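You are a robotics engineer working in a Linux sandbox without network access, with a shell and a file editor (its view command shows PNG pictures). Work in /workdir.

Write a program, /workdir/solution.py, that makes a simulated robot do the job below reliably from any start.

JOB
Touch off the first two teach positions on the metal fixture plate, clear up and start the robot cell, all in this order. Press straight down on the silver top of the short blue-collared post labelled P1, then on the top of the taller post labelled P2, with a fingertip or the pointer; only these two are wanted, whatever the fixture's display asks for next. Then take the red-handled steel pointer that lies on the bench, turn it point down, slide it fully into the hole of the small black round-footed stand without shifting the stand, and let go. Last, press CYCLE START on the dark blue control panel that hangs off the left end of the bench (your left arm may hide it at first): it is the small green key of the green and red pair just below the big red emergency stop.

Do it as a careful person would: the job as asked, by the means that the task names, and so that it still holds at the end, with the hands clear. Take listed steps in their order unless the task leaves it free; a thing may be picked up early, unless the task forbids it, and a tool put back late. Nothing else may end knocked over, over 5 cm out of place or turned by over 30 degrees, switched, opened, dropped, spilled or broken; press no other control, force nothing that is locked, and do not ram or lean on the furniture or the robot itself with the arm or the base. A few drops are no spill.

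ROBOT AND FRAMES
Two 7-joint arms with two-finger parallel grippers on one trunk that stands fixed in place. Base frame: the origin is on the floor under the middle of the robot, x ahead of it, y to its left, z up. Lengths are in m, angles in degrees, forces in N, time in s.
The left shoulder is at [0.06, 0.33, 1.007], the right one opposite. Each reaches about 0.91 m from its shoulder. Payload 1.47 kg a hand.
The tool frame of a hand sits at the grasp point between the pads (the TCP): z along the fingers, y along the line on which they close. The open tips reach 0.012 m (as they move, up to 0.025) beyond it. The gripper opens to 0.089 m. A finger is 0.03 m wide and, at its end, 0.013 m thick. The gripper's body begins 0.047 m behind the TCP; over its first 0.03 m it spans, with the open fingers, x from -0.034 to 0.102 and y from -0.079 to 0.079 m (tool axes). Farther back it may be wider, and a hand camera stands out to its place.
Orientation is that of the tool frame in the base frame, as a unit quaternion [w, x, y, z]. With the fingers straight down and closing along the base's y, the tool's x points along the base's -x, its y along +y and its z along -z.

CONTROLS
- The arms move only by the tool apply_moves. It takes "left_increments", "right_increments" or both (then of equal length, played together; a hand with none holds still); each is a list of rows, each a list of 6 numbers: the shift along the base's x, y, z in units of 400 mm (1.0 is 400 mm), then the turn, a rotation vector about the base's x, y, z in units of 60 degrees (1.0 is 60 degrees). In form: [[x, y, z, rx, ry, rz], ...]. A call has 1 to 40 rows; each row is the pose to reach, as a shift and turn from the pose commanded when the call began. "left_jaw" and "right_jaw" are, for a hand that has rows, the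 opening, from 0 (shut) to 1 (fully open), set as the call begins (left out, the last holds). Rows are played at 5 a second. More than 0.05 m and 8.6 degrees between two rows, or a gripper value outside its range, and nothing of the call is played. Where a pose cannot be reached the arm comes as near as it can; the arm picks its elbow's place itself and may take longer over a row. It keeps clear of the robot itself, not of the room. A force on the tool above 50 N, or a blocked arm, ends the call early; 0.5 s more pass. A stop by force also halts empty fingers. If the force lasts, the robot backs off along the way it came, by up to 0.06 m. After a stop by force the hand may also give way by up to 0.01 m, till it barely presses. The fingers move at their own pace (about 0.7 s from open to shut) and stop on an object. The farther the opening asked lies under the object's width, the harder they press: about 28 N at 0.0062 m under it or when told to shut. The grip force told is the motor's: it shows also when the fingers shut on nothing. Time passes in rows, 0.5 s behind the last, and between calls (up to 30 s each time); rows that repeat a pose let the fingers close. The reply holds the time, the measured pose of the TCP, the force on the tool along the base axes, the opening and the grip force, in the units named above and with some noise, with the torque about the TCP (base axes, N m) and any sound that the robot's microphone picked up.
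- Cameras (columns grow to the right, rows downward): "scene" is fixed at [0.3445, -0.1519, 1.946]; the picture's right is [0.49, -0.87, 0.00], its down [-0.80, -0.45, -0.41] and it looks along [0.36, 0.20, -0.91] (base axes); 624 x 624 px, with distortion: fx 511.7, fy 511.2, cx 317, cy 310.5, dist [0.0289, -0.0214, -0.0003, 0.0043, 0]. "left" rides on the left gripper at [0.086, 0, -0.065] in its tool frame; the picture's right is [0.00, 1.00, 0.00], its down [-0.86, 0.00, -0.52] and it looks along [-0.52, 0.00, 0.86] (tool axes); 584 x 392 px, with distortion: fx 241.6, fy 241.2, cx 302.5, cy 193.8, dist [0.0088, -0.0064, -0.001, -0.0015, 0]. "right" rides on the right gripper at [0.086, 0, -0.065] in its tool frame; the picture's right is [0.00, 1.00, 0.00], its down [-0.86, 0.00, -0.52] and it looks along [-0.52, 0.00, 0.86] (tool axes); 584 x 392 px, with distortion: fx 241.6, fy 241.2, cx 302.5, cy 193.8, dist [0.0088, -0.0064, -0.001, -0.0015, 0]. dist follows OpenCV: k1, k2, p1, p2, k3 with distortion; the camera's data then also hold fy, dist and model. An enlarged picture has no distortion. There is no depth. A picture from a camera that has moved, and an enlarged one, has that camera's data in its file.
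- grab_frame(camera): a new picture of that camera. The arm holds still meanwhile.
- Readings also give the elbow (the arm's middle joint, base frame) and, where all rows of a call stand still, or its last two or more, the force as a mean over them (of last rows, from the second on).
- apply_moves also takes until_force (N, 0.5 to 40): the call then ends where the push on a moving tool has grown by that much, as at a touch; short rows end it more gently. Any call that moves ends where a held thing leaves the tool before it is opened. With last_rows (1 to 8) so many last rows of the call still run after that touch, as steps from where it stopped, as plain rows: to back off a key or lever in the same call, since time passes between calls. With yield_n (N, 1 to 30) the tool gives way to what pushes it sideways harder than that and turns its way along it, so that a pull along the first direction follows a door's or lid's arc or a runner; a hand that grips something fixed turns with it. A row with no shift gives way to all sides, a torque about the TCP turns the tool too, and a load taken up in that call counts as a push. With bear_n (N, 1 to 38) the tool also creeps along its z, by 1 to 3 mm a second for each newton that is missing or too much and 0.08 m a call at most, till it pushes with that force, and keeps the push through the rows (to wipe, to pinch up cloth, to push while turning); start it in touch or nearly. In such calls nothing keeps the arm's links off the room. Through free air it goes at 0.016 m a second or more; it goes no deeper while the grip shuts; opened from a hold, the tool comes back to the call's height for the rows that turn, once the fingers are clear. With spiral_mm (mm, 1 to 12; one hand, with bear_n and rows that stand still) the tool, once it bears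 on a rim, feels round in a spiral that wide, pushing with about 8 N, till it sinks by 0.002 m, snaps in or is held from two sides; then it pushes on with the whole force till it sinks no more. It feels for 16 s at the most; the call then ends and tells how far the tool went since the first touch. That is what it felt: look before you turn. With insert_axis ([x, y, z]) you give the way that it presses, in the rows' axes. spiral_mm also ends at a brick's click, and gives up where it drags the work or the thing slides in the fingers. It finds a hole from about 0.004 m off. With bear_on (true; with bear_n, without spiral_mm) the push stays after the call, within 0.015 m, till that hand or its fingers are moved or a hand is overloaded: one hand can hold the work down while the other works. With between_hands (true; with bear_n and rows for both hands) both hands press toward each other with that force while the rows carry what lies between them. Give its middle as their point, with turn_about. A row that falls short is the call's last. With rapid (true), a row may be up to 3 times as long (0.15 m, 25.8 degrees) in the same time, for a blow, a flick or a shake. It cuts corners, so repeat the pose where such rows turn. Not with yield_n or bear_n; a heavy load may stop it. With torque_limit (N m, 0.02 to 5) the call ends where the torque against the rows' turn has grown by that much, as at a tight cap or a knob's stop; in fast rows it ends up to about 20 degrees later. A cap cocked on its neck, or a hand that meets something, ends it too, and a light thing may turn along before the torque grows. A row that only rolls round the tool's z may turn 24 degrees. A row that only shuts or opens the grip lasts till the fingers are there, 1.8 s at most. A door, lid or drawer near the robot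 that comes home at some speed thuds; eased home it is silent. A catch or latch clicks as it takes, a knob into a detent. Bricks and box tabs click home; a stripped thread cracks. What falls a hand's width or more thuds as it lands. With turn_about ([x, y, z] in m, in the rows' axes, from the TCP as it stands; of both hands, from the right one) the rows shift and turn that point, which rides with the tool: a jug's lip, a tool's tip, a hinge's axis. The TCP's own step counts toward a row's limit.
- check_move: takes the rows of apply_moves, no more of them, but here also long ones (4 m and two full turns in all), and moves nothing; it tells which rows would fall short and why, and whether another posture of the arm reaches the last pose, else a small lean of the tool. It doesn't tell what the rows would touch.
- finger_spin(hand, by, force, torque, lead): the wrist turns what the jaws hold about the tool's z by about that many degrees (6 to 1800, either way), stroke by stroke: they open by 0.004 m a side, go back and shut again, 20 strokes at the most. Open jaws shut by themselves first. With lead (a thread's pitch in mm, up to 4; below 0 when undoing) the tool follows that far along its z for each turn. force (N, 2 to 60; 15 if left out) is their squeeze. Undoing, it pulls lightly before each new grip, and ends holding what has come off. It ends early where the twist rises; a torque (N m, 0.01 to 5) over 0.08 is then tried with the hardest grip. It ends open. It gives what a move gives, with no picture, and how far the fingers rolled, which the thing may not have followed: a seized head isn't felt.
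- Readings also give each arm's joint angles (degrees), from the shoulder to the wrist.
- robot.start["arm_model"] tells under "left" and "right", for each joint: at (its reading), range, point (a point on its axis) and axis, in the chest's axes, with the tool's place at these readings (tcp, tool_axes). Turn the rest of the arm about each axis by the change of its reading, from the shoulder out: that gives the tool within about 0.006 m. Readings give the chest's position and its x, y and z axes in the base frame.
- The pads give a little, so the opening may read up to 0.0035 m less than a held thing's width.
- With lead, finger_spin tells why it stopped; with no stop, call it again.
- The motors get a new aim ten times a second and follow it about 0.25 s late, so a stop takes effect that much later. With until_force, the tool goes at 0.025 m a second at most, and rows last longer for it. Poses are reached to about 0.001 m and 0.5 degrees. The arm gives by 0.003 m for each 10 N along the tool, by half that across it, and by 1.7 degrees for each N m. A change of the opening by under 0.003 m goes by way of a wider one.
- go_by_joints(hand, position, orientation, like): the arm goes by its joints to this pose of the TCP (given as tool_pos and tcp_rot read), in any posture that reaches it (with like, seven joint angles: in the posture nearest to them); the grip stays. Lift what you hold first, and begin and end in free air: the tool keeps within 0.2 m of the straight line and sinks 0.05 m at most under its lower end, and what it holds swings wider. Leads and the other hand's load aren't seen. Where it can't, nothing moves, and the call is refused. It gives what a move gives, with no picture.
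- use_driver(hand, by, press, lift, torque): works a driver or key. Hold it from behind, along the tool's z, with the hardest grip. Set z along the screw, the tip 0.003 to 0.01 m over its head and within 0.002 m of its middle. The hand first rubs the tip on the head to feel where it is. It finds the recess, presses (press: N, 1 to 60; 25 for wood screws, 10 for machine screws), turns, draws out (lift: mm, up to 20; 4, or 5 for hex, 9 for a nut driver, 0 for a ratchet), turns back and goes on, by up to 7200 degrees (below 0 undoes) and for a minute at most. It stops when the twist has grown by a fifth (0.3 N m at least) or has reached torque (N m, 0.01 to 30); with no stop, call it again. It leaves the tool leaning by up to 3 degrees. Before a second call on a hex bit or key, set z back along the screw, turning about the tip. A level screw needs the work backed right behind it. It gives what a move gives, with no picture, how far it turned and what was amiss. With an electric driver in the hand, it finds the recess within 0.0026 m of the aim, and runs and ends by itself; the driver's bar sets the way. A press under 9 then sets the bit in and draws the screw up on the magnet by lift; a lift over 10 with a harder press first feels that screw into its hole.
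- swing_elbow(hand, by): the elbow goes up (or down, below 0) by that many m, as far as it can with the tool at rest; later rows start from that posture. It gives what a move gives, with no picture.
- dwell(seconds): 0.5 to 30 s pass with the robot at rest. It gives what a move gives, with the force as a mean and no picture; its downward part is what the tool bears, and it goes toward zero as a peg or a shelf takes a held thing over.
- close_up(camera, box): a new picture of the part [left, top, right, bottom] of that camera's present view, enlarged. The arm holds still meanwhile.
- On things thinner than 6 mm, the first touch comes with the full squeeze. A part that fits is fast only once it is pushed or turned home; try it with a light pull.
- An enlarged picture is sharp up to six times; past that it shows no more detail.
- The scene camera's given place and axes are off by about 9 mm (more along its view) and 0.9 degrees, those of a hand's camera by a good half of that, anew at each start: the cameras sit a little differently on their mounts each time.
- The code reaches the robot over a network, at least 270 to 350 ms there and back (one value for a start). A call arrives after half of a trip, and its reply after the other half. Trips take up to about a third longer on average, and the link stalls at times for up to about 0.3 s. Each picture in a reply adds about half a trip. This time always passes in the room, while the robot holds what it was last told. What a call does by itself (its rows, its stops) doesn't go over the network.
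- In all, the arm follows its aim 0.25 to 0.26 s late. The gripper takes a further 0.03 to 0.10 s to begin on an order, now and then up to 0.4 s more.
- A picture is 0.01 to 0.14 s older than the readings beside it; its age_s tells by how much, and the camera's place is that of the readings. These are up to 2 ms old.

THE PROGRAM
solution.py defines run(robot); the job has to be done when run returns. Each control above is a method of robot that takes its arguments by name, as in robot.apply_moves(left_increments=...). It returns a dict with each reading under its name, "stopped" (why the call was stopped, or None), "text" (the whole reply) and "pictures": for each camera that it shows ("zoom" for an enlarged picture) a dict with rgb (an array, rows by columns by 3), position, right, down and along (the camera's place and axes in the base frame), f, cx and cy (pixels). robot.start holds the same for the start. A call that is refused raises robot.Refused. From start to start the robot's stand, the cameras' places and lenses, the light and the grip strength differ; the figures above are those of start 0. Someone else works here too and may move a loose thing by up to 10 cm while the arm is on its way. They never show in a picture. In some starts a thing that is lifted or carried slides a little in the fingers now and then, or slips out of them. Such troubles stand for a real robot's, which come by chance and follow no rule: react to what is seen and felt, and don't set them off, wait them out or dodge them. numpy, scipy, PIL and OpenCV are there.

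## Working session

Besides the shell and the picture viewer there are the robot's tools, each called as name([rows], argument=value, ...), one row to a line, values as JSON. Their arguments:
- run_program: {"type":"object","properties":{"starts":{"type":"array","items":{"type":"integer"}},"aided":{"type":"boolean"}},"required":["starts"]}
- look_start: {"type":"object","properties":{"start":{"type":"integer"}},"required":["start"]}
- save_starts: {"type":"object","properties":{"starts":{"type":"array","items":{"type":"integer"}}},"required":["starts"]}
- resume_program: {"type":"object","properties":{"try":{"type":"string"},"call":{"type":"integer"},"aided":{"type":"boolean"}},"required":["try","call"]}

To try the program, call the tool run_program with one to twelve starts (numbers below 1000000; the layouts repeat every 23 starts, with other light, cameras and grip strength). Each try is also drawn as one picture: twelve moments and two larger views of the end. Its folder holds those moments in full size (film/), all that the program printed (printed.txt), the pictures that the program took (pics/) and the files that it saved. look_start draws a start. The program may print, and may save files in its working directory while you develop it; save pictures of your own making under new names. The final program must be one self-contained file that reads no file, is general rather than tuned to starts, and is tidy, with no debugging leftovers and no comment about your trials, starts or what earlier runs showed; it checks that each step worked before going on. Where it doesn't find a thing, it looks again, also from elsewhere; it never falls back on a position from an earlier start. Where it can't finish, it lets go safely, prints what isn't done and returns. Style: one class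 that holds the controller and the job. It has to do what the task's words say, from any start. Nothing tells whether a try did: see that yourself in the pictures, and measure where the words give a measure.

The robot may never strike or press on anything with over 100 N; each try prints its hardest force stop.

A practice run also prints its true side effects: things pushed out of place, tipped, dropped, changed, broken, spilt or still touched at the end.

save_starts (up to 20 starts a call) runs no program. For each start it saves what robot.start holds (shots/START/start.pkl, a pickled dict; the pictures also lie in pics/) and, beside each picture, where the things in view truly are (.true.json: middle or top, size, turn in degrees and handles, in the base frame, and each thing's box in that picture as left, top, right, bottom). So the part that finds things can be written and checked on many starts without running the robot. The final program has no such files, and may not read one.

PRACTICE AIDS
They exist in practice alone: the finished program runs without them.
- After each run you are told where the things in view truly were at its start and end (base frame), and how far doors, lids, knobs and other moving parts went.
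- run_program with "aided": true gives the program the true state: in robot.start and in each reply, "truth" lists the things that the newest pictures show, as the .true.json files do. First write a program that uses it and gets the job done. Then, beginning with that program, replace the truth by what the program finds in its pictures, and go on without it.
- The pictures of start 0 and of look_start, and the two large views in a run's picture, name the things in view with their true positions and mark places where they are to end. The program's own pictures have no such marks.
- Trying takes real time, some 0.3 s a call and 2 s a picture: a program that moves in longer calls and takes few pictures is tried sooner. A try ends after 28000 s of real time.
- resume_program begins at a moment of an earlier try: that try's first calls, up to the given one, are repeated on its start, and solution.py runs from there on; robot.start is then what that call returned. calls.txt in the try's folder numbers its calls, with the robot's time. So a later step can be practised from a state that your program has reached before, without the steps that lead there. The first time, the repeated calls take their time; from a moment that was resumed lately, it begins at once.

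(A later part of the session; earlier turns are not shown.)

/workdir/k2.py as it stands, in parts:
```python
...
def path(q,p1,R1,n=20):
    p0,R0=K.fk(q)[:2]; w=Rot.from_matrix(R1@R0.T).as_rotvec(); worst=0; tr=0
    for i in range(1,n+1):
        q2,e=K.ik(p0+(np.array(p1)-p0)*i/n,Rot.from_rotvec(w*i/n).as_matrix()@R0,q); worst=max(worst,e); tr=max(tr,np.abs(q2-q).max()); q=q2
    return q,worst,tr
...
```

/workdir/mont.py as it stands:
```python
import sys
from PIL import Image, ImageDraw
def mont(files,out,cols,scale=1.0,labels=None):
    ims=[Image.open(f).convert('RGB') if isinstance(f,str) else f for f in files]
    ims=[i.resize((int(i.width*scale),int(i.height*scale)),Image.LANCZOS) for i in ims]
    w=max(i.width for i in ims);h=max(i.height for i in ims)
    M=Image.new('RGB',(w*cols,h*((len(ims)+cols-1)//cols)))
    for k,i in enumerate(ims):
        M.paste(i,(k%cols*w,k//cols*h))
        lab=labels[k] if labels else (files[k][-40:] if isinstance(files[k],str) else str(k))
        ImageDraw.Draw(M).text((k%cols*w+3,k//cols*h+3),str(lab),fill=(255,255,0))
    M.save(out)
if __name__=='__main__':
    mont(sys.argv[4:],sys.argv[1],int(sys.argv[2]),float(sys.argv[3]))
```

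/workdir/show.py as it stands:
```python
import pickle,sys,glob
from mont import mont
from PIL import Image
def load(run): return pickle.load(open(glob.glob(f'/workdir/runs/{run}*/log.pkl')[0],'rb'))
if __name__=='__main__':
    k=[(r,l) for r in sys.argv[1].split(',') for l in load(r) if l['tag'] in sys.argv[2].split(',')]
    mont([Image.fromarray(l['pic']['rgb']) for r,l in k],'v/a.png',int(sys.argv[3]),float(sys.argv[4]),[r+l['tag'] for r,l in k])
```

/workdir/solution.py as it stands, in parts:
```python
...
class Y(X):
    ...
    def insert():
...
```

View /workdir/v/b.png

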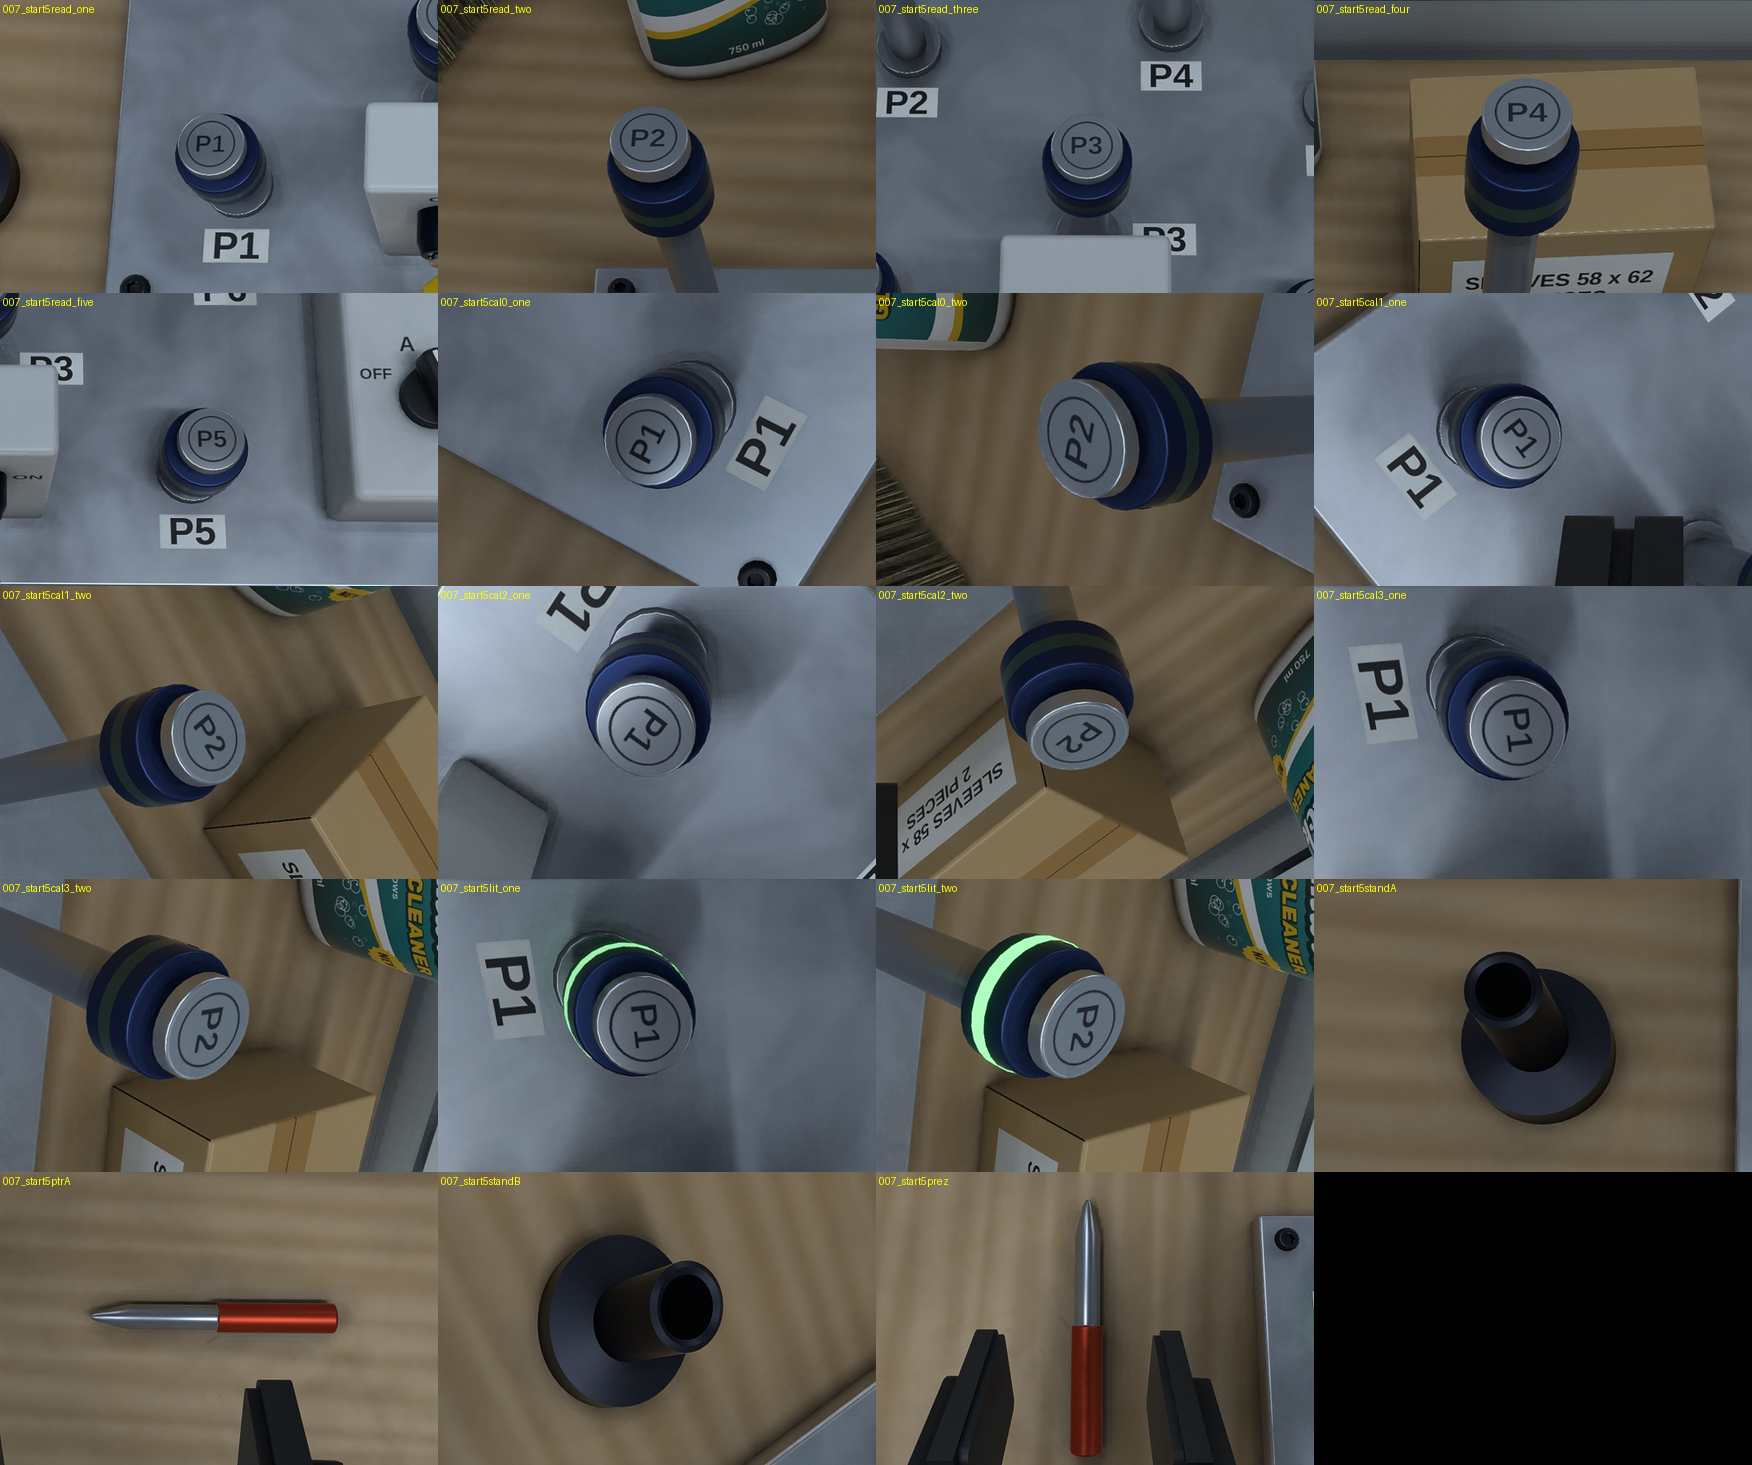

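View /workdir/v/a.png

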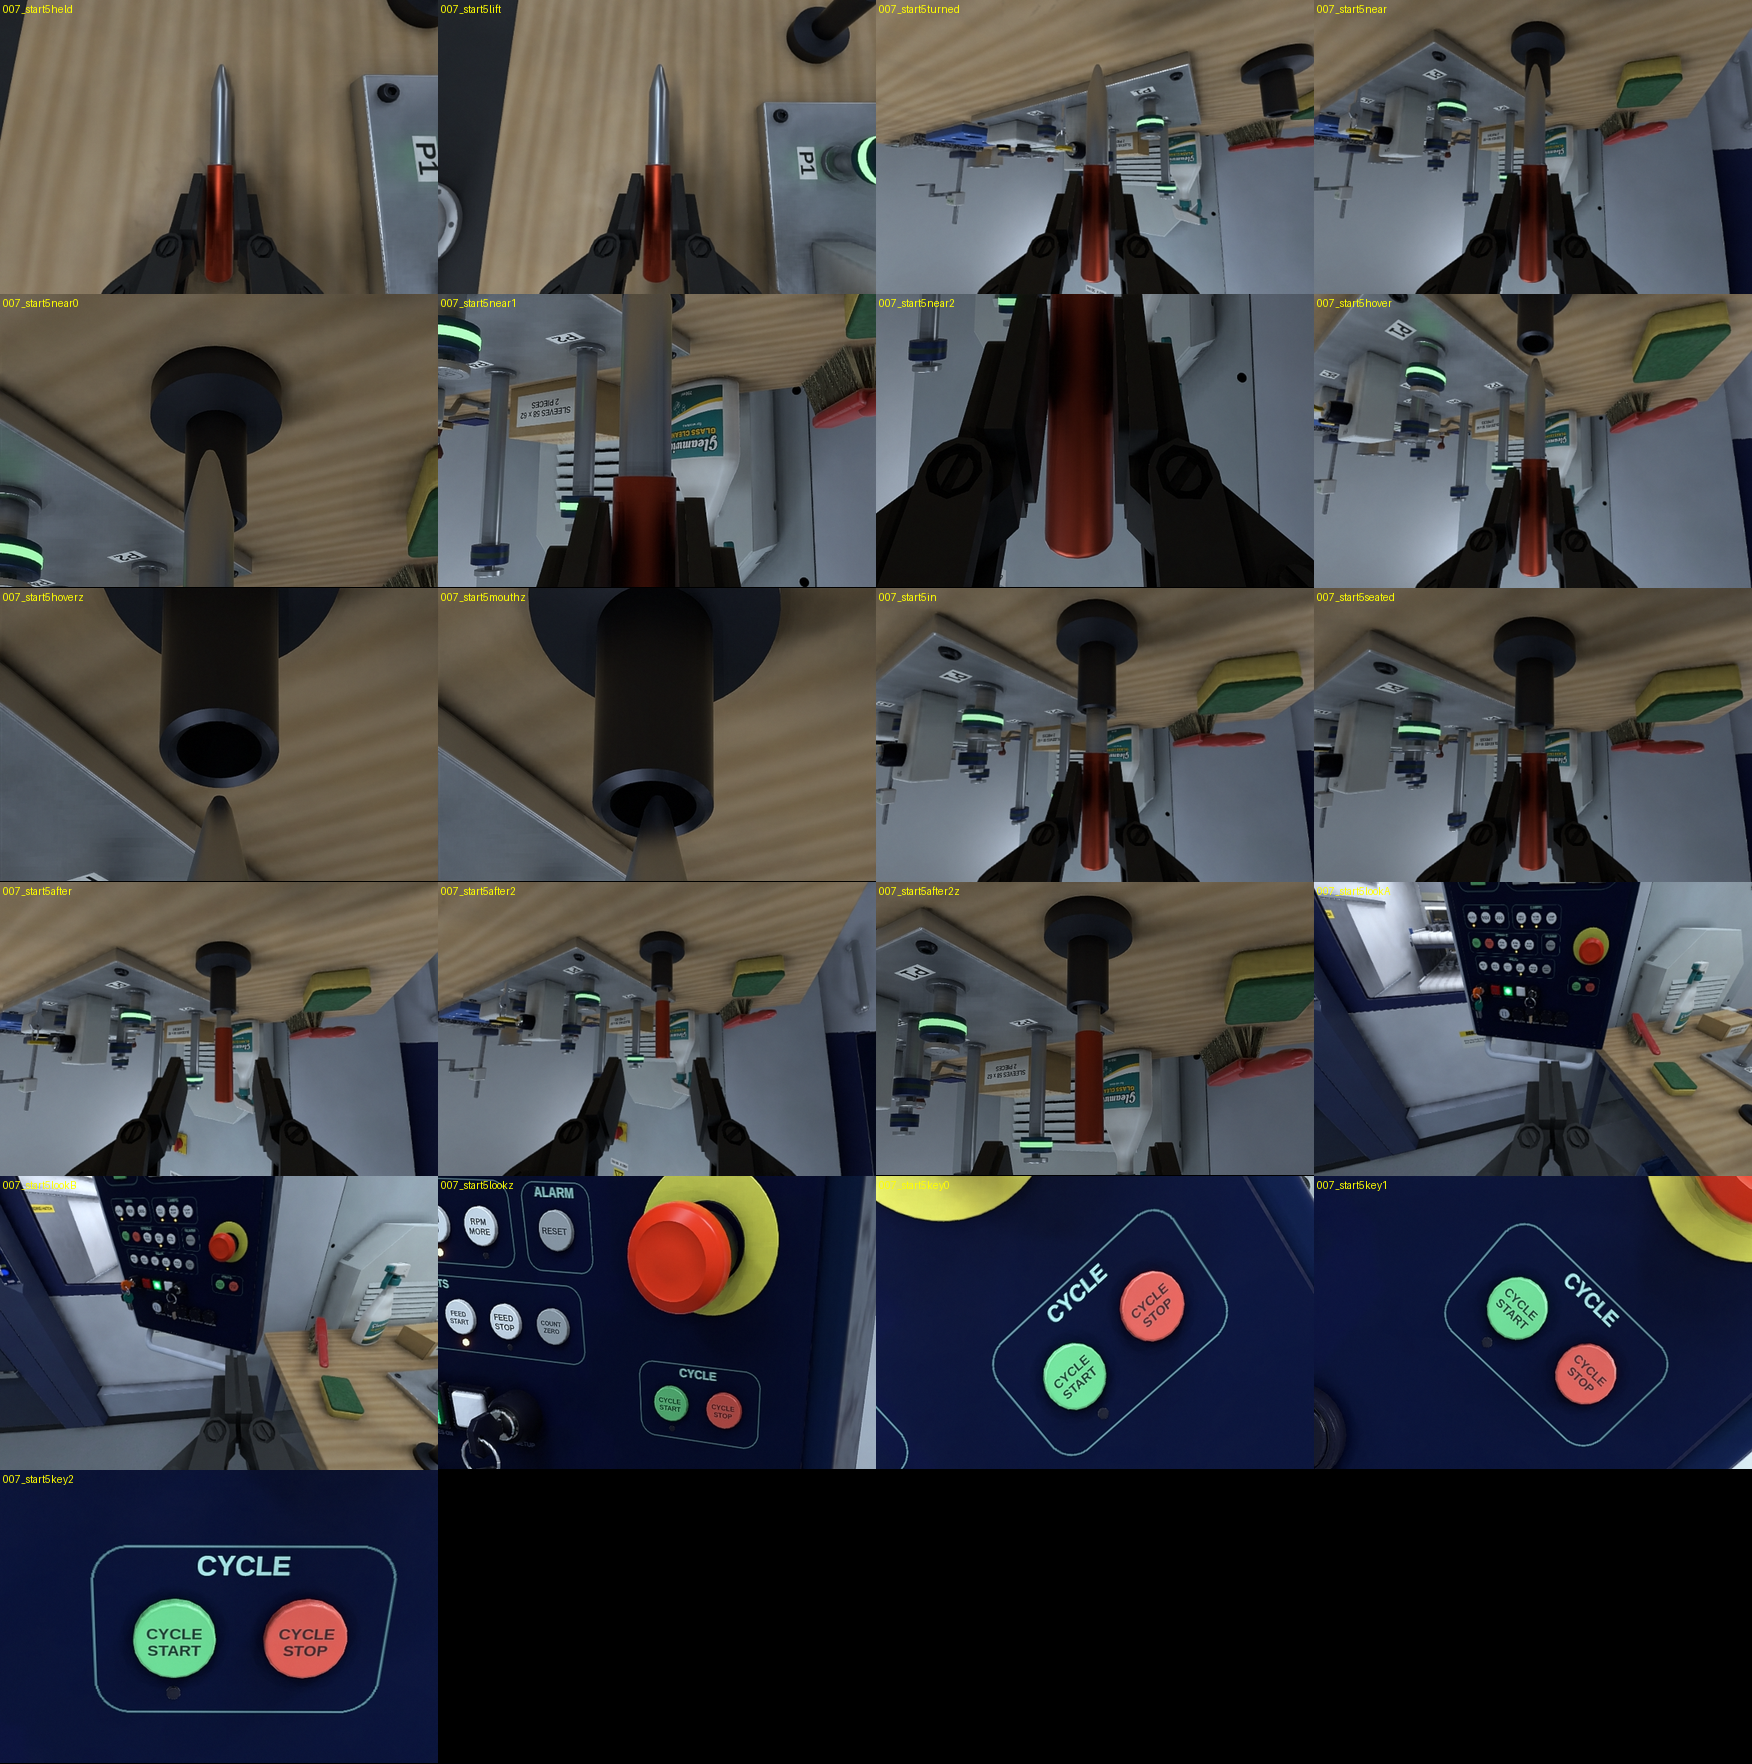

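```bash
cd /workdir; for s in 2 3 4 5 6 7 8 9; do echo == $s; grep -E "PTR (benchB|pre|pre2|held|lift|turned|near|hover|in|seated|after|end) |>>|LOST" runs/007_start$s/printed.txt | grep -v "click\|changed by" | cut -c1-110 | awk '{$1=$1};1' ; done | head -150
```

```text
== 2
PTR benchB 70.5 [0.43, -0.243, 0.859] 0.0 90 rel [-157.2 -27.6 238. ]
PTR pre 74.6 [0.43, -0.243, 0.859] 0.0 90 rel [-65.7 -1.6 125.6]
PTR pre2 77.8 [0.483, -0.184, 0.859] -9.0 90 rel [ 33.9 52.1 104.5]
PTR pre 80.4 [0.483, -0.184, 0.859] -9.0 90 rel [-66.7 -1.5 125.2]
PTR pre2 83.6 [0.483, -0.184, 0.859] -9.0 90 rel [-9.9 -0.7 66.3]
PTR held 92.0 [0.484, -0.184, 0.859] -9.0 90 rel [12.9 0. 39.2]
PTR lift 94.3 [0.484, -0.184, 0.908] -9.0 90 rel [13. -0.2 40. ]
PTR turned 101.5 [0.497, -0.178, 0.965] -5.0 0 rel [12.7 0.2 39.5]
PTR near 104.6 [0.548, -0.07, 0.987] -5.0 0 rel [13.4 -0.9 39.4]
PTR hover 110.0 [0.6, -0.098, 0.995] -5.0 0 rel [12.9 0.1 39.5]
PTR in 119.2 [0.601, -0.101, 0.938] -5.0 0 rel [13.6 0.1 39.5]
PTR seated 122.2 [0.602, -0.101, 0.926] -5.0 0 rel [13.3 0.3 39.9]
PTR after 126.4 [0.598, -0.097, 0.926] -5.0 4 rel [-6.8 2. 94.2]
PTR end 128.6 [0.598, -0.097, 0.926] -5.0 4 rel [ -0.6 -0.1 149.8]
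== 3
PTR benchB 69.7 [0.48, -0.243, 0.859] 0.0 90 rel [-134.3 14.6 260.6]
PTR pre 73.7 [0.48, -0.243, 0.859] 0.0 90 rel [-65.5 -0.6 124.7]
PTR pre2 76.8 [0.48, -0.243, 0.859] 0.0 90 rel [-10.3 0.6 65.9]
PTR held 85.0 [0.479, -0.243, 0.859] 0.0 90 rel [12.8 -0.2 38.9]
PTR lift 87.3 [0.481, -0.243, 0.909] 0.0 90 rel [13.2 0.6 39.1]
PTR turned 94.2 [0.499, -0.239, 0.964] 60.0 0 rel [13.2 0.2 39.9]
PTR near 97.9 [0.598, -0.07, 0.986] 60.0 0 rel [12.8 0.3 39.2]
PTR hover 102.9 [0.65, -0.101, 0.994] 60.0 0 rel [12.9 -0.1 39.1]
PTR in 112.0 [0.65, -0.099, 0.938] 60.0 0 rel [13.2 0.8 39.5]
PTR seated 115.0 [0.649, -0.099, 0.926] 60.0 0 rel [13.8 0.3 39.2]
PTR after 119.4 [0.648, -0.099, 0.926] 59.0 2 rel [-9.6 2.2 97.3]
PTR end 121.5 [0.648, -0.099, 0.926] 59.0 2 rel [ -4.6 1.8 152.7]
== 4
PTR benchB 72.5 [0.43, -0.292, 0.859] 0.0 90 rel [-199.4 -1.3 238.8]
PTR pre 76.9 [0.43, -0.292, 0.859] 0.0 90 rel [-65.9 -0.2 124.5]
PTR pre2 80.4 [0.43, -0.292, 0.859] 0.0 90 rel [-11.1 -0.2 66.8]
PTR held 89.0 [0.43, -0.292, 0.859] 0.0 90 rel [12.6 -0.5 38.7]
PTR lift 91.4 [0.429, -0.292, 0.909] 0.0 90 rel [12.7 -0.2 39. ]
PTR turned 98.6 [0.448, -0.287, 0.966] 61.0 0 rel [12.1 -0.6 38. ]
PTR near 102.5 [0.548, -0.12, 0.987] 61.0 1 rel [12.4 -0.5 38.8]
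PTR hover 108.2 [0.6, -0.15, 0.994] 61.0 1 rel [12.4 -0. 38.8]
PTR in 118.0 [0.6, -0.149, 0.939] 61.0 1 rel [11.9 0. 38.7]
PTR seated 121.3 [0.6, -0.149, 0.926] 61.0 0 rel [13.3 -0. 38.3]
PTR after 125.7 [0.598, -0.153, 0.926] 61.0 3 rel [-11.3 -4.1 97.3]
PTR end 128.1 [0.598, -0.153, 0.926] 61.0 3 rel [ -5.8 -3.9 154.3]
== 5
PTR benchB 68.9 [0.43, -0.242, 0.859] 0.0 90 rel [-155.9 -26.1 240.1]
PTR pre 72.9 [0.43, -0.242, 0.859] 0.0 90 rel [-66.2 -1.1 125.1]
PTR pre2 76.0 [0.43, -0.242, 0.859] 0.0 90 rel [-10.3 0.4 67. ]
PTR held 84.2 [0.43, -0.242, 0.859] 0.0 90 rel [13.5 0.5 38.9]
PTR lift 86.5 [0.43, -0.242, 0.909] 0.0 90 rel [13.1 0.3 38.7]
PTR turned 93.4 [0.448, -0.237, 0.966] 59.0 0 rel [12.9 0.5 38. ]
PTR near 97.1 [0.548, -0.071, 0.987] 60.0 0 rel [12.7 -0.1 38.2]
PTR hover 102.3 [0.6, -0.1, 0.994] 60.0 0 rel [13.3 0.1 38.6]
PTR in 111.4 [0.6, -0.1, 0.938] 60.0 0 rel [12.9 -0.1 38.2]
PTR seated 114.5 [0.6, -0.1, 0.926] 60.0 0 rel [13.7 -0.2 38.5]
PTR after 118.8 [0.598, -0.098, 0.926] 59.0 3 rel [-7.5 0.7 96.3]
PTR end 120.9 [0.598, -0.098, 0.926] 59.0 3 rel [ -2.8 0.8 151.4]
== 6
PTR benchB 72.0 [0.48, -0.242, 0.859] 0.0 90 rel [-132.5 10.6 259.6]
PTR pre 76.1 [0.48, -0.242, 0.859] 0.0 90 rel [-64.3 -1.8 125.6]
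PTR pre2 79.5 [0.48, -0.242, 0.859] 0.0 90 rel [-9.2 -1.5 67. ]
PTR held 87.8 [0.48, -0.242, 0.859] 0.0 90 rel [13.2 -0.4 39.8]
PTR lift 90.2 [0.48, -0.242, 0.909] 0.0 90 rel [12.7 -0.8 39.7]
PTR turned 97.2 [0.499, -0.238, 0.965] 60.0 0 rel [12.7 0.2 39.2]
PTR near 101.0 [0.599, -0.071, 0.988] 60.0 0 rel [12.5 -0.8 39.6]
PTR hover 106.8 [0.651, -0.1, 0.994] 60.0 0 rel [12.8 -0.4 40. ]
PTR in 116.2 [0.649, -0.1, 0.938] 60.0 0 rel [13. -0.3 39.2]
PTR seated 119.4 [0.649, -0.1, 0.926] 60.0 0 rel [13.4 -0.4 39.2]
PTR after 123.9 [0.652, -0.097, 0.926] 60.0 3 rel [-9.6 2.4 98.7]
PTR end 126.1 [0.652, -0.097, 0.926] 60.0 3 rel [ -4.2 2.1 155.5]
== 7
PTR benchB 70.3 [0.43, -0.292, 0.859] 0.0 90 rel [-199.3 -1.9 237.5]
PTR pre 74.4 [0.43, -0.292, 0.859] 0.0 90 rel [-64.7 3.1 123.2]
PTR pre2 77.7 [0.49, -0.315, 0.859] 165.0 90 rel [-26.7 61.1 50.9]
PTR pre 80.3 [0.49, -0.315, 0.859] 165.0 90 rel [-65.6 1. 123.2]
PTR pre2 87.4 [0.49, -0.315, 0.859] 165.0 90 rel [-20. -8.1 67.7]
PTR held 96.5 [0.483, -0.311, 0.859] 148.0 89 rel [ 7. 0.2 35.4]
PTR lift 98.9 [0.481, -0.313, 0.907] 148.0 89 rel [ 7.3 -0.5 35.9]
PTR turned 107.1 [0.522, -0.242, 0.971] 66.0 163 rel [ 7.6 0.4 35.9]
PTR near 110.1 [0.547, -0.127, 0.988] 66.0 163 rel [ 7.3 0.3 35.8]
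PTR hover 115.5 [0.599, -0.156, 0.996] 66.0 163 rel [ 7.1 -0.1 35.2]
PTR in 125.0 [0.603, -0.158, 0.958] 64.0 157 rel [-11.9 0.8 28.1]
>> heard: thud
>> stopped in row 9 (right hand): the held thing left the tool; the commanded pose is now the measured one
PTR seated 128.1 [0.684, -0.254, 0.875] -6.0 90 rel [-47. -59.6 153.2]
PTR after 132.7 [0.684, -0.254, 0.875] -6.0 90 rel [-71. -68.1 211.5]
PTR end 134.8 [0.684, -0.254, 0.875] -6.0 90 rel [-69.3 -78. 267.1]
== 8
PTR benchB 71.0 [0.43, -0.243, 0.859] 0.0 90 rel [-157.5 -26.5 238.8]
PTR pre 75.2 [0.43, -0.243, 0.859] 0.0 90 rel [-66.2 -0.1 125.6]
PTR pre2 78.5 [0.496, -0.305, 0.859] 171.0 90 rel [-56.5 67.1 27.5]
PTR pre 81.1 [0.496, -0.305, 0.859] 171.0 90 rel [-67. 0.6 125.9]
>> stopped in row 22 (right hand): the force on the tool passed its limit at 61 N (the readings are from aft
PTR pre2 87.3 [0.496, -0.305, 0.859] 171.0 90 rel [-51.4 1.2 69.4]
>> stopped in row 4 (right hand): the force on the tool passed its limit at 52 N (the readings are from afte
PTR held 95.0 [0.496, -0.305, 0.859] 171.0 90 rel [-52.9 7.4 62.5]
PTR pre 98.1 [0.496, -0.305, 0.859] 171.0 90 rel [-64.1 7.7 78.1]
PTR pre2 101.6 [0.496, -0.305, 0.859] 171.0 90 rel [ 26.6 -25.4 48.7]
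>> stopped in row 5 (right hand): the force on the tool passed its limit at 66 N (the readings are from afte
PTR held 108.8 [0.47, -0.301, 0.859] 145.0 88 rel [36. -0.1 56. ]
PTR lift 113.0 [0.47, -0.301, 0.859] 148.0 90 rel [ 7. 3.8 95.1]
PTR turned 121.4 [0.47, -0.301, 0.859] 148.0 90 rel [ 53.8 -147.3 80.2]
PTR near 127.4 [0.47, -0.301, 0.859] 148.0 90 rel [ 25.8 -431.5 153.6]
PTR hover 134.1 [0.47, -0.301, 0.859] 148.0 90 rel [ 43.8 -548.7 147.9]
PTR in 142.3 [0.47, -0.301, 0.859] 148.0 90 rel [ 11.4 -533.6 124.3]
PTR seated 146.5 [0.47, -0.301, 0.859] 148.0 90 rel [ -6. -524.7 112.5]
PTR after 150.8 [0.47, -0.301, 0.859] 148.0 90 rel [ -26.2 -529.6 171.2]
PTR end 153.0 [0.47, -0.301, 0.859] 148.0 90 rel [ -21.3 -542. 226.3]
== 9
PTR benchB 72.8 [0.48, -0.243, 0.859] 0.0 90 rel [-135.9 12. 258.6]
PTR pre 77.0 [0.48, -0.243, 0.859] 0.0 90 rel [-65.3 0.3 123.3]
PTR pre2 80.4 [0.463, -0.186, 0.859] 4.0 90 rel [ 32.4 -17.3 102.9]
PTR pre 83.0 [0.463, -0.186, 0.859] 4.0 90 rel [-67.5 -1.8 124.4]
PTR pre2 86.5 [0.463, -0.186, 0.859] 4.0 90 rel [-10.6 -0.5 65.7]
PTR held 94.7 [0.463, -0.186, 0.859] 4.0 90 rel [12.4 0. 38.5]
PTR lift 97.2 [0.463, -0.186, 0.909] 4.0 90 rel [12.5 -0.3 38.5]
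>> heard: thud
>> stopped in row 23 (right hand): the held thing left the tool; the commanded pose is now the measured one
PTR turned 103.2 [0.5, -0.182, 0.859] -150.0 90 rel [ 50. 1.8 123.8]
LOST
PTR end 103.2 [0.5, -0.182, 0.859] -150.0 90 rel [ 50. 1.8 123.8]
```

```bash
mkdir -p /workdir/dev && cd /workdir && cat > dev/p1.py <<'E'
import sys; sys.path.insert(0,'/workdir')
import numpy as np, cv2
from scipy.spatial.transform import Rotation as Rot
from scipy.optimize import least_squares
from show import load
np.set_printoptions(precision=4,suppress=True,linewidth=200)
UP=np.array([0,0,1.])
def unit(v):
    v=np.asarray(v,float); return v/np.linalg.norm(v,axis=-1,keepdims=True)
def mkview(l):
    p=l['pic']; rgb=np.asarray(p['rgb'])
    if p.get('dist') is not None and np.any(p['dist']):
        K=np.array([[p['f'],0,p['cx']],[0,p.get('fy',p['f']),p['cy']],[0,0,1]]); K2=K.copy(); K2[1,1]=p['f']
        rgb=cv2.undistort(rgb,K,np.array(p['dist']),None,K2)
    return dict(rgb=rgb.astype(np.float32),place=np.array(p['position']),axes=Rot.from_matrix(np.column_stack([p['right'],p['down'],p['along']])).as_matrix(),f=p['f'],centre=np.array([p['cx'],p['cy']]),mount=np.zeros(6),state=l['state'],tag=l['tag'])
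def camera(v):
    m=v['mount']; return v['place']+v['axes']@m[:3], v['axes']@Rot.from_rotvec(m[3:]).as_matrix()
def project(v,P):
    c,R=camera(v); q=(np.asarray(P)-c)@R; return q[...,:2]/np.maximum(q[...,2:],1e-6)*v['f']+v['centre']
def rays(v,px):
    px=np.asarray(px,float); q=np.concatenate([(px-v['centre'])/v['f'],np.ones(px.shape[:-1]+(1,))],-1); return unit(q@camera(v)[1].T)
def on_plane(v,px,P,n=UP):
    c=camera(v)[0]; d=rays(v,px); return c+d*(((P-c)@n)/(d@n))[...,None]
def sample(img,px):
    px=np.asarray(px,np.float32); sh=px.shape[:-1]; px=px.reshape(-1,sh[-1],2)
    o=cv2.remap(img,px[...,0],px[...,1],cv2.INTER_LINEAR,borderMode=cv2.BORDER_REPLICATE); return o.reshape(sh+img.shape[2:])
def truth(L):
    T={}
    for l in L:
        for t in l['state'].get('truth',[]): T.setdefault(t['name']+('_top' if 'top' in t else ''),t)
    return T
RING=0.0088
GLYPHS={
 1:[[(.1,.24),(.52,.06),(.52,.93)],[(.05,.93),(.95,.93)]],
 2:[[(.14,.28),(.25,.11),(.5,.07),(.78,.13),(.85,.3),(.7,.48),(.25,.72),(.12,.92),(.95,.92)]],
 3:[[(.15,.24),(.3,.1),(.55,.07),(.8,.17),(.8,.35),(.45,.48),(.85,.6),(.85,.8),(.55,.93),(.27,.9),(.12,.75)]],
 4:[[(.72,.97),(.72,.05),(.62,.05),(.07,.7),(.97,.7)]],
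 5:[[(.87,.08),(.22,.08),(.17,.5),(.5,.39),(.8,.48),(.86,.7),(.72,.89),(.42,.93),(.13,.78)]],
 6:[[(.84,.2),(.55,.07),(.25,.17),(.13,.5),(.22,.83),(.52,.93),(.8,.83),(.85,.6),(.72,.44),(.45,.42),(.15,.58)]]}
def glyph(strokes):
    im=np.zeros((96,64),np.uint8)
    cv2.polylines(im,[np.int32(np.array(s)*[64,96]) for s in strokes],False,255,15)
    return im
def norm(im):
    a=cv2.GaussianBlur(cv2.resize(im.astype(np.float32),(16,24),interpolation=cv2.INTER_AREA),(0,0),0.7).ravel(); return unit(a-a.mean())
TEMPL={k:norm(glyph(s)) for k,s in GLYPHS.items()}
def circle(xy,w=None):
    w=np.ones(len(xy)) if w is None else w
    m=xy.mean(0); q=xy-m
    a=np.linalg.lstsq(np.c_[2*q,np.ones(len(q))]*w[:,None],(q**2).sum(1)*w,rcond=None)[0]
    return m+a[:2],np.sqrt(a[2]+a[:2]@a[:2])
def find_rings(v):
    grey=cv2.GaussianBlur(v['rgb'].mean(2),(0,0),0.8)
    paper=cv2.morphologyEx(grey,cv2.MORPH_CLOSE,cv2.getStructuringElement(cv2.MORPH_ELLIPSE,(11,11)))
    ink=1-grey/(paper+1)
    c=camera(v)[0]; out=[]
    for level in (0.12,0.2,0.3):
        n,lab,st,_=cv2.connectedComponentsWithStats(np.uint8(ink>level))
        for i in range(1,n):
            if not (20<min(st[i,2:4]) and max(st[i,2:4])<260 and st[i,4]<0.5*st[i,2]*st[i,3]): continue
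            px=np.argwhere(lab==i)[:,::-1]; d=rays(v,px)
            if d[:,2].max()>-0.2: continue
            xy=d[:,:2]/-d[:,2:]; m,r=circle(xy,ink[lab==i])
            e=np.linalg.norm(xy-m,axis=1)/r-1
            cover=len(np.unique(np.floor(np.arctan2(*(xy-m).T)/np.pi*12)))
            if e.std()<0.05 and cover>=20:
                P=c+np.r_[m,-1]*RING/r
                if all(np.linalg.norm(project(v,P)-project(v,o[0]))>10 for o in out): out.append((P,level,e.std(),cover))
    return out
def read(v,P):
    g=np.linspace(-1,1,97); a,b=np.meshgrid(g,g); grey=v['rgb'].mean(2)
    inside=np.hypot(a,b)<0.88; best={}
    for ang in np.radians(np.arange(-40,41,10)):
        right=np.array([np.sin(ang),-np.cos(ang),0]); down=np.cross(right,UP)
        patch=sample(grey,project(v,P+RING*(a[...,None]*right+b[...,None]*down)))
        lo,hi=np.percentile(patch[inside],[4,60]); ink=np.clip((hi-patch)/(hi-lo+1e-6),0,1)*inside
        n,lab,st,cen=cv2.connectedComponentsWithStats(np.uint8(ink>0.5))
        big=[i for i in range(1,n) if st[i,4]>100]
        if len(big)!=2: continue
        x,y,w,h=st[max(big,key=lambda i:cen[i,0]),:4]
        s=norm(ink[y:y+h,x:x+w])
        for k,t in TEMPL.items(): best[k]=max(best.get(k,-1),s@t)
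    return best
if __name__=='__main__':
    names=dict(one=1,two=2,three=3,four=4,five=5,six=6)
    for run in ['007_start%d'%i for i in range(2,10)]:
        L=load(run); T=truth(L); s=''
        for l in L:
            if l['tag'].startswith(('read','cal')):
                v=mkview(l); n=l['tag'].split('_')[1]; Pt=np.array(T['touch pad '+n]['handles'][0])
                R=find_rings(v); R.sort(key=lambda o:np.linalg.norm(o[0]-Pt))
                if not R: s+=f' {l["tag"]}:NONE'; continue
                P=R[0][0]; b=read(v,P); o=sorted(b,key=b.get,reverse=True); c=v['place']
                s+=f' {names[n]}:'+(f'{o[0]}/{b[o[0]]:.2f}/{b[o[1]]:.2f}' if o else '?')+f'[{len(R)} {R[0][1]} {np.linalg.norm(P-c)/np.linalg.norm(Pt-c):.3f}]'
        print(run,s)
E
python3 dev/p1.py
```

```text
007_start2  1:1/0.93/0.49[1 0.12 0.893] 2:2/0.94/0.54[1 0.12 0.890] 3:3/0.88/0.54[1 0.12 0.890] 4:4/0.93/0.31[1 0.12 0.888] 5:5/0.87/0.65[1 0.12 0.892] 1:1/0.92/0.46[1 0.12 0.889] 2:2/0.93/0.54[1 0.12 0.887] 1:1/0.93/0.47[1 0.12 0.891] 2:2/0.94/0.54[1 0.12 0.887] 1:1/0.92/0.48[1 0.12 0.889] 2:2/0.94/0.54[1 0.12 0.887] 1:1/0.93/0.48[1 0.12 0.889] 2:2/0.94/0.54[1 0.12 0.886]
007_start3  1:1/0.93/0.45[1 0.12 0.891] 2:2/0.94/0.53[1 0.12 0.890] 3:3/0.89/0.54[1 0.12 0.892] read_four:NONE 5:5/0.85/0.67[1 0.12 0.895] 1:1/0.92/0.46[1 0.12 0.891] 2:2/0.94/0.52[1 0.12 0.888] 1:1/0.92/0.48[1 0.12 0.893] 2:2/0.94/0.53[1 0.12 0.895] 1:1/0.92/0.46[1 0.12 0.894] 2:2/0.94/0.52[1 0.12 0.893] 1:1/0.92/0.45[1 0.12 0.895] 2:2/0.94/0.53[1 0.12 0.897]
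007_start4  1:1/0.92/0.48[1 0.12 0.897] 2:2/0.94/0.55[1 0.12 0.894] 3:3/0.90/0.53[1 0.12 0.895] 4:4/0.93/0.31[1 0.12 0.894] 5:5/0.84/0.61[1 0.12 0.898] 1:1/0.92/0.48[1 0.12 0.896] 2:2/0.94/0.54[1 0.12 0.893] 1:1/0.93/0.48[1 0.12 0.897] 2:2/0.94/0.55[1 0.12 0.895] 1:1/0.92/0.47[1 0.12 0.894] 2:2/0.94/0.54[1 0.12 0.895] 1:1/0.93/0.48[1 0.12 0.895] 2:2/0.94/0.55[1 0.12 0.895]
007_start5  1:1/0.92/0.46[1 0.12 0.903] 2:2/0.93/0.54[1 0.12 0.898] 3:3/0.88/0.55[1 0.12 0.900] 4:4/0.92/0.31[1 0.12 0.893] 5:5/0.86/0.68[1 0.12 0.898] 1:1/0.93/0.46[1 0.12 0.901] 2:2/0.93/0.54[1 0.12 0.908] 1:1/0.93/0.46[1 0.12 0.906] 2:2/0.93/0.53[1 0.12 0.896] 1:1/0.93/0.47[1 0.12 0.906] 2:2/0.94/0.53[1 0.12 0.905] 1:1/0.93/0.46[1 0.12 0.904] 2:2/0.94/0.53[1 0.12 0.894]
007_start6  1:1/0.93/0.47[1 0.12 0.906] 2:2/0.93/0.51[1 0.12 0.905] 3:3/0.87/0.56[1 0.12 0.905] read_four:NONE 5:5/0.86/0.68[1 0.12 0.905] 1:1/0.94/0.46[1 0.12 0.906] 2:2/0.93/0.54[1 0.12 0.911] 1:1/0.93/0.47[1 0.12 0.908] 2:2/0.92/0.53[1 0.12 0.906] 1:1/0.94/0.47[1 0.12 0.910] 2:2/0.92/0.53[1 0.12 0.905] 1:1/0.93/0.47[1 0.12 0.910] 2:2/0.93/0.52[1 0.12 0.905]
007_start7  1:1/0.91/0.48[1 0.12 0.909] 2:2/0.94/0.56[1 0.12 0.902] 3:3/0.90/0.53[1 0.12 0.909] 4:4/0.92/0.28[1 0.12 0.902] 1:1/0.91/0.49[1 0.12 0.915] 2:2/0.94/0.54[1 0.12 0.910] 1:1/0.92/0.48[1 0.12 0.915] 2:2/0.94/0.55[1 0.12 0.913] 1:1/0.92/0.48[1 0.12 0.913] 2:2/0.95/0.53[1 0.12 0.923] 1:1/0.92/0.47[1 0.12 0.912] 2:2/0.94/0.54[1 0.12 0.916]
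007_start8  1:1/0.93/0.45[1 0.12 0.898] 2:2/0.93/0.54[1 0.12 0.900] 3:3/0.87/0.53[1 0.12 0.898] 4:4/0.93/0.30[1 0.12 0.902] 5:5/0.86/0.69[1 0.12 0.898] 1:1/0.93/0.46[1 0.12 0.896] 2:2/0.94/0.51[1 0.12 0.896] 1:1/0.93/0.48[1 0.12 0.895] 2:2/0.94/0.53[1 0.12 0.896] 1:1/0.93/0.45[1 0.12 0.898] 2:2/0.94/0.51[1 0.12 0.891] 1:1/0.93/0.48[1 0.12 0.897] 2:2/0.94/0.54[1 0.12 0.896]
007_start9  1:1/0.93/0.47[1 0.12 0.892] 2:2/0.94/0.51[1 0.12 0.894] 3:3/0.87/0.53[1 0.12 0.893] read_four:NONE 5:5/0.85/0.68[1 0.12 0.892] 1:1/0.94/0.47[1 0.12 0.890] 2:2/0.93/0.53[1 0.12 0.894] 1:1/0.93/0.45[1 0.12 0.890] 2:2/0.93/0.53[1 0.12 0.888] 1:1/0.92/0.46[1 0.12 0.894] 2:2/0.93/0.53[1 0.12 0.887] 1:1/0.93/0.46[1 0.12 0.893] 2:2/0.93/0.54[1 0.12 0.888]
```

```bash
cd /workdir && sed -i 's/^RING=0.0088/RING=0.0098/' dev/p1.py && cat > dev/p2.py <<'E'
from p1 import *
def adjust(sights,pts,mount,use_size=True):
    # sights: (view, index, pixel, range)
    def res(x):
        r=[x[:3]/0.005,x[3:6]/0.01,[x[6]/0.05]]
        for v,i,px,rng in sights:
            w=dict(v,mount=x[:6]); P=x[7+3*i:10+3*i]; d=np.linalg.norm(P-camera(w)[0])
            r.append((project(w,P)-px)/v['f']*d/0.0002)
            if use_size: r.append([(d/rng-1-x[6])/0.003])
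        return np.concatenate(r)
    s=least_squares(res,np.r_[mount,0,np.ravel(pts)],x_scale=0.001)
    cov=np.linalg.inv(s.jac.T@s.jac)
    return s.x[:6],s.x[6],s.x[7:].reshape(-1,3),s.fun,np.sqrt(np.diag(cov))
def calib(L,verbose=False,tags=('read_one','read_two','cal')):
    T=truth(L); S=[]; pts=[None,None]
    for l in L:
        if l['tag'].startswith(tags):
            v=mkview(l); i=['one','two'].index(l['tag'].split('_')[1]); Pt=np.array(T['touch pad '+['one','two'][i]]['handles'][0])
            R=find_rings(v); R.sort(key=lambda o:np.linalg.norm(o[0]-Pt)); P=R[0][0]
            S.append((v,i,project(v,P),np.linalg.norm(P-v['place']))); pts[i]=P
    m,k,P,f,sd=adjust(S,pts,np.zeros(6))
    Pt=np.array([T['touch pad '+n]['handles'][0] for n in('one','two')])
    if verbose: print('mount',m[:3]*1000,np.degrees(m[3:]).round(2),'k %.4f'%k,'err',((P-Pt)*1000).round(1).ravel(),'rms %.2f'%np.sqrt(np.mean(f[7:]**2)),'sd',(sd[[0,1,2,7,8,9]]*1000).round(2))
    return m,P
if __name__=='__main__':
    import pickle; M={}
    for run in ['007_start%d'%i for i in range(2,10)]:
        M[run]=calib(load(run),True)
    pickle.dump(M,open('/workdir/dev/mounts.pkl','wb'))
E
cd dev; python3 p2.py
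```

```text
mount [ 0.187  -1.9273  5.0761] [-0.15  0.07 -0.01] k -0.0034 err [ 0.2 -0.5 -0.6  0.2 -0.4 -0.1] rms 0.24 sd [0.51 0.77 0.54 0.19 0.15 0.46]
mount [-0.7094  1.323   4.9808] [-0.5   0.83 -0.11] k -0.0048 err [ 0.6 -0.1 -0.9  0.5 -0.  -0.5] rms 0.83 sd [0.5  0.7  0.53 0.19 0.15 0.45]
mount [-0.0944 -2.0324  3.5049] [-0.06  0.15  0.18] k -0.0051 err [ 0.4 -0.3 -0.9  0.3 -0.1 -0.7] rms 0.40 sd [0.53 0.69 0.58 0.19 0.16 0.49]
mount [ 4.9009 -3.1489  0.9912] [-0.53 -0.21 -0.21] k -0.0062 err [-0.2  0.2 -1.2 -0.3  0.2 -1.2] rms 0.56 sd [0.51 0.76 0.55 0.19 0.15 0.46]
mount [ 2.4821  1.8637 -1.2302] [-0.05  0.29 -0.48] k -0.0029 err [ 0.1 -0.5 -1.2  0.3 -0.3 -0.8] rms 0.23 sd [0.51 0.71 0.53 0.19 0.15 0.45]
mount [-3.2019 -3.4679 -5.0794] [-0.65  0.12  0.18] k -0.0020 err [-0.1  0.5 -1.   0.4  0.6 -0.5] rms 0.60 sd [0.55 0.73 0.58 0.19 0.16 0.49]
mount [1.0476 2.5256 4.5567] [ 0.09 -0.14  0.01] k -0.0071 err [ 0.2  0.1 -0.7 -0.  -0.2 -1.1] rms 0.36 sd [0.5  0.76 0.54 0.19 0.15 0.46]
mount [2.1282 1.2023 5.8728] [-0.39 -0.14 -0.26] k -0.0048 err [ 0.3  0.5 -0.9  0.3 -0.2 -1.1] rms 0.40 sd [0.5  0.7  0.54 0.19 0.16 0.45]
```

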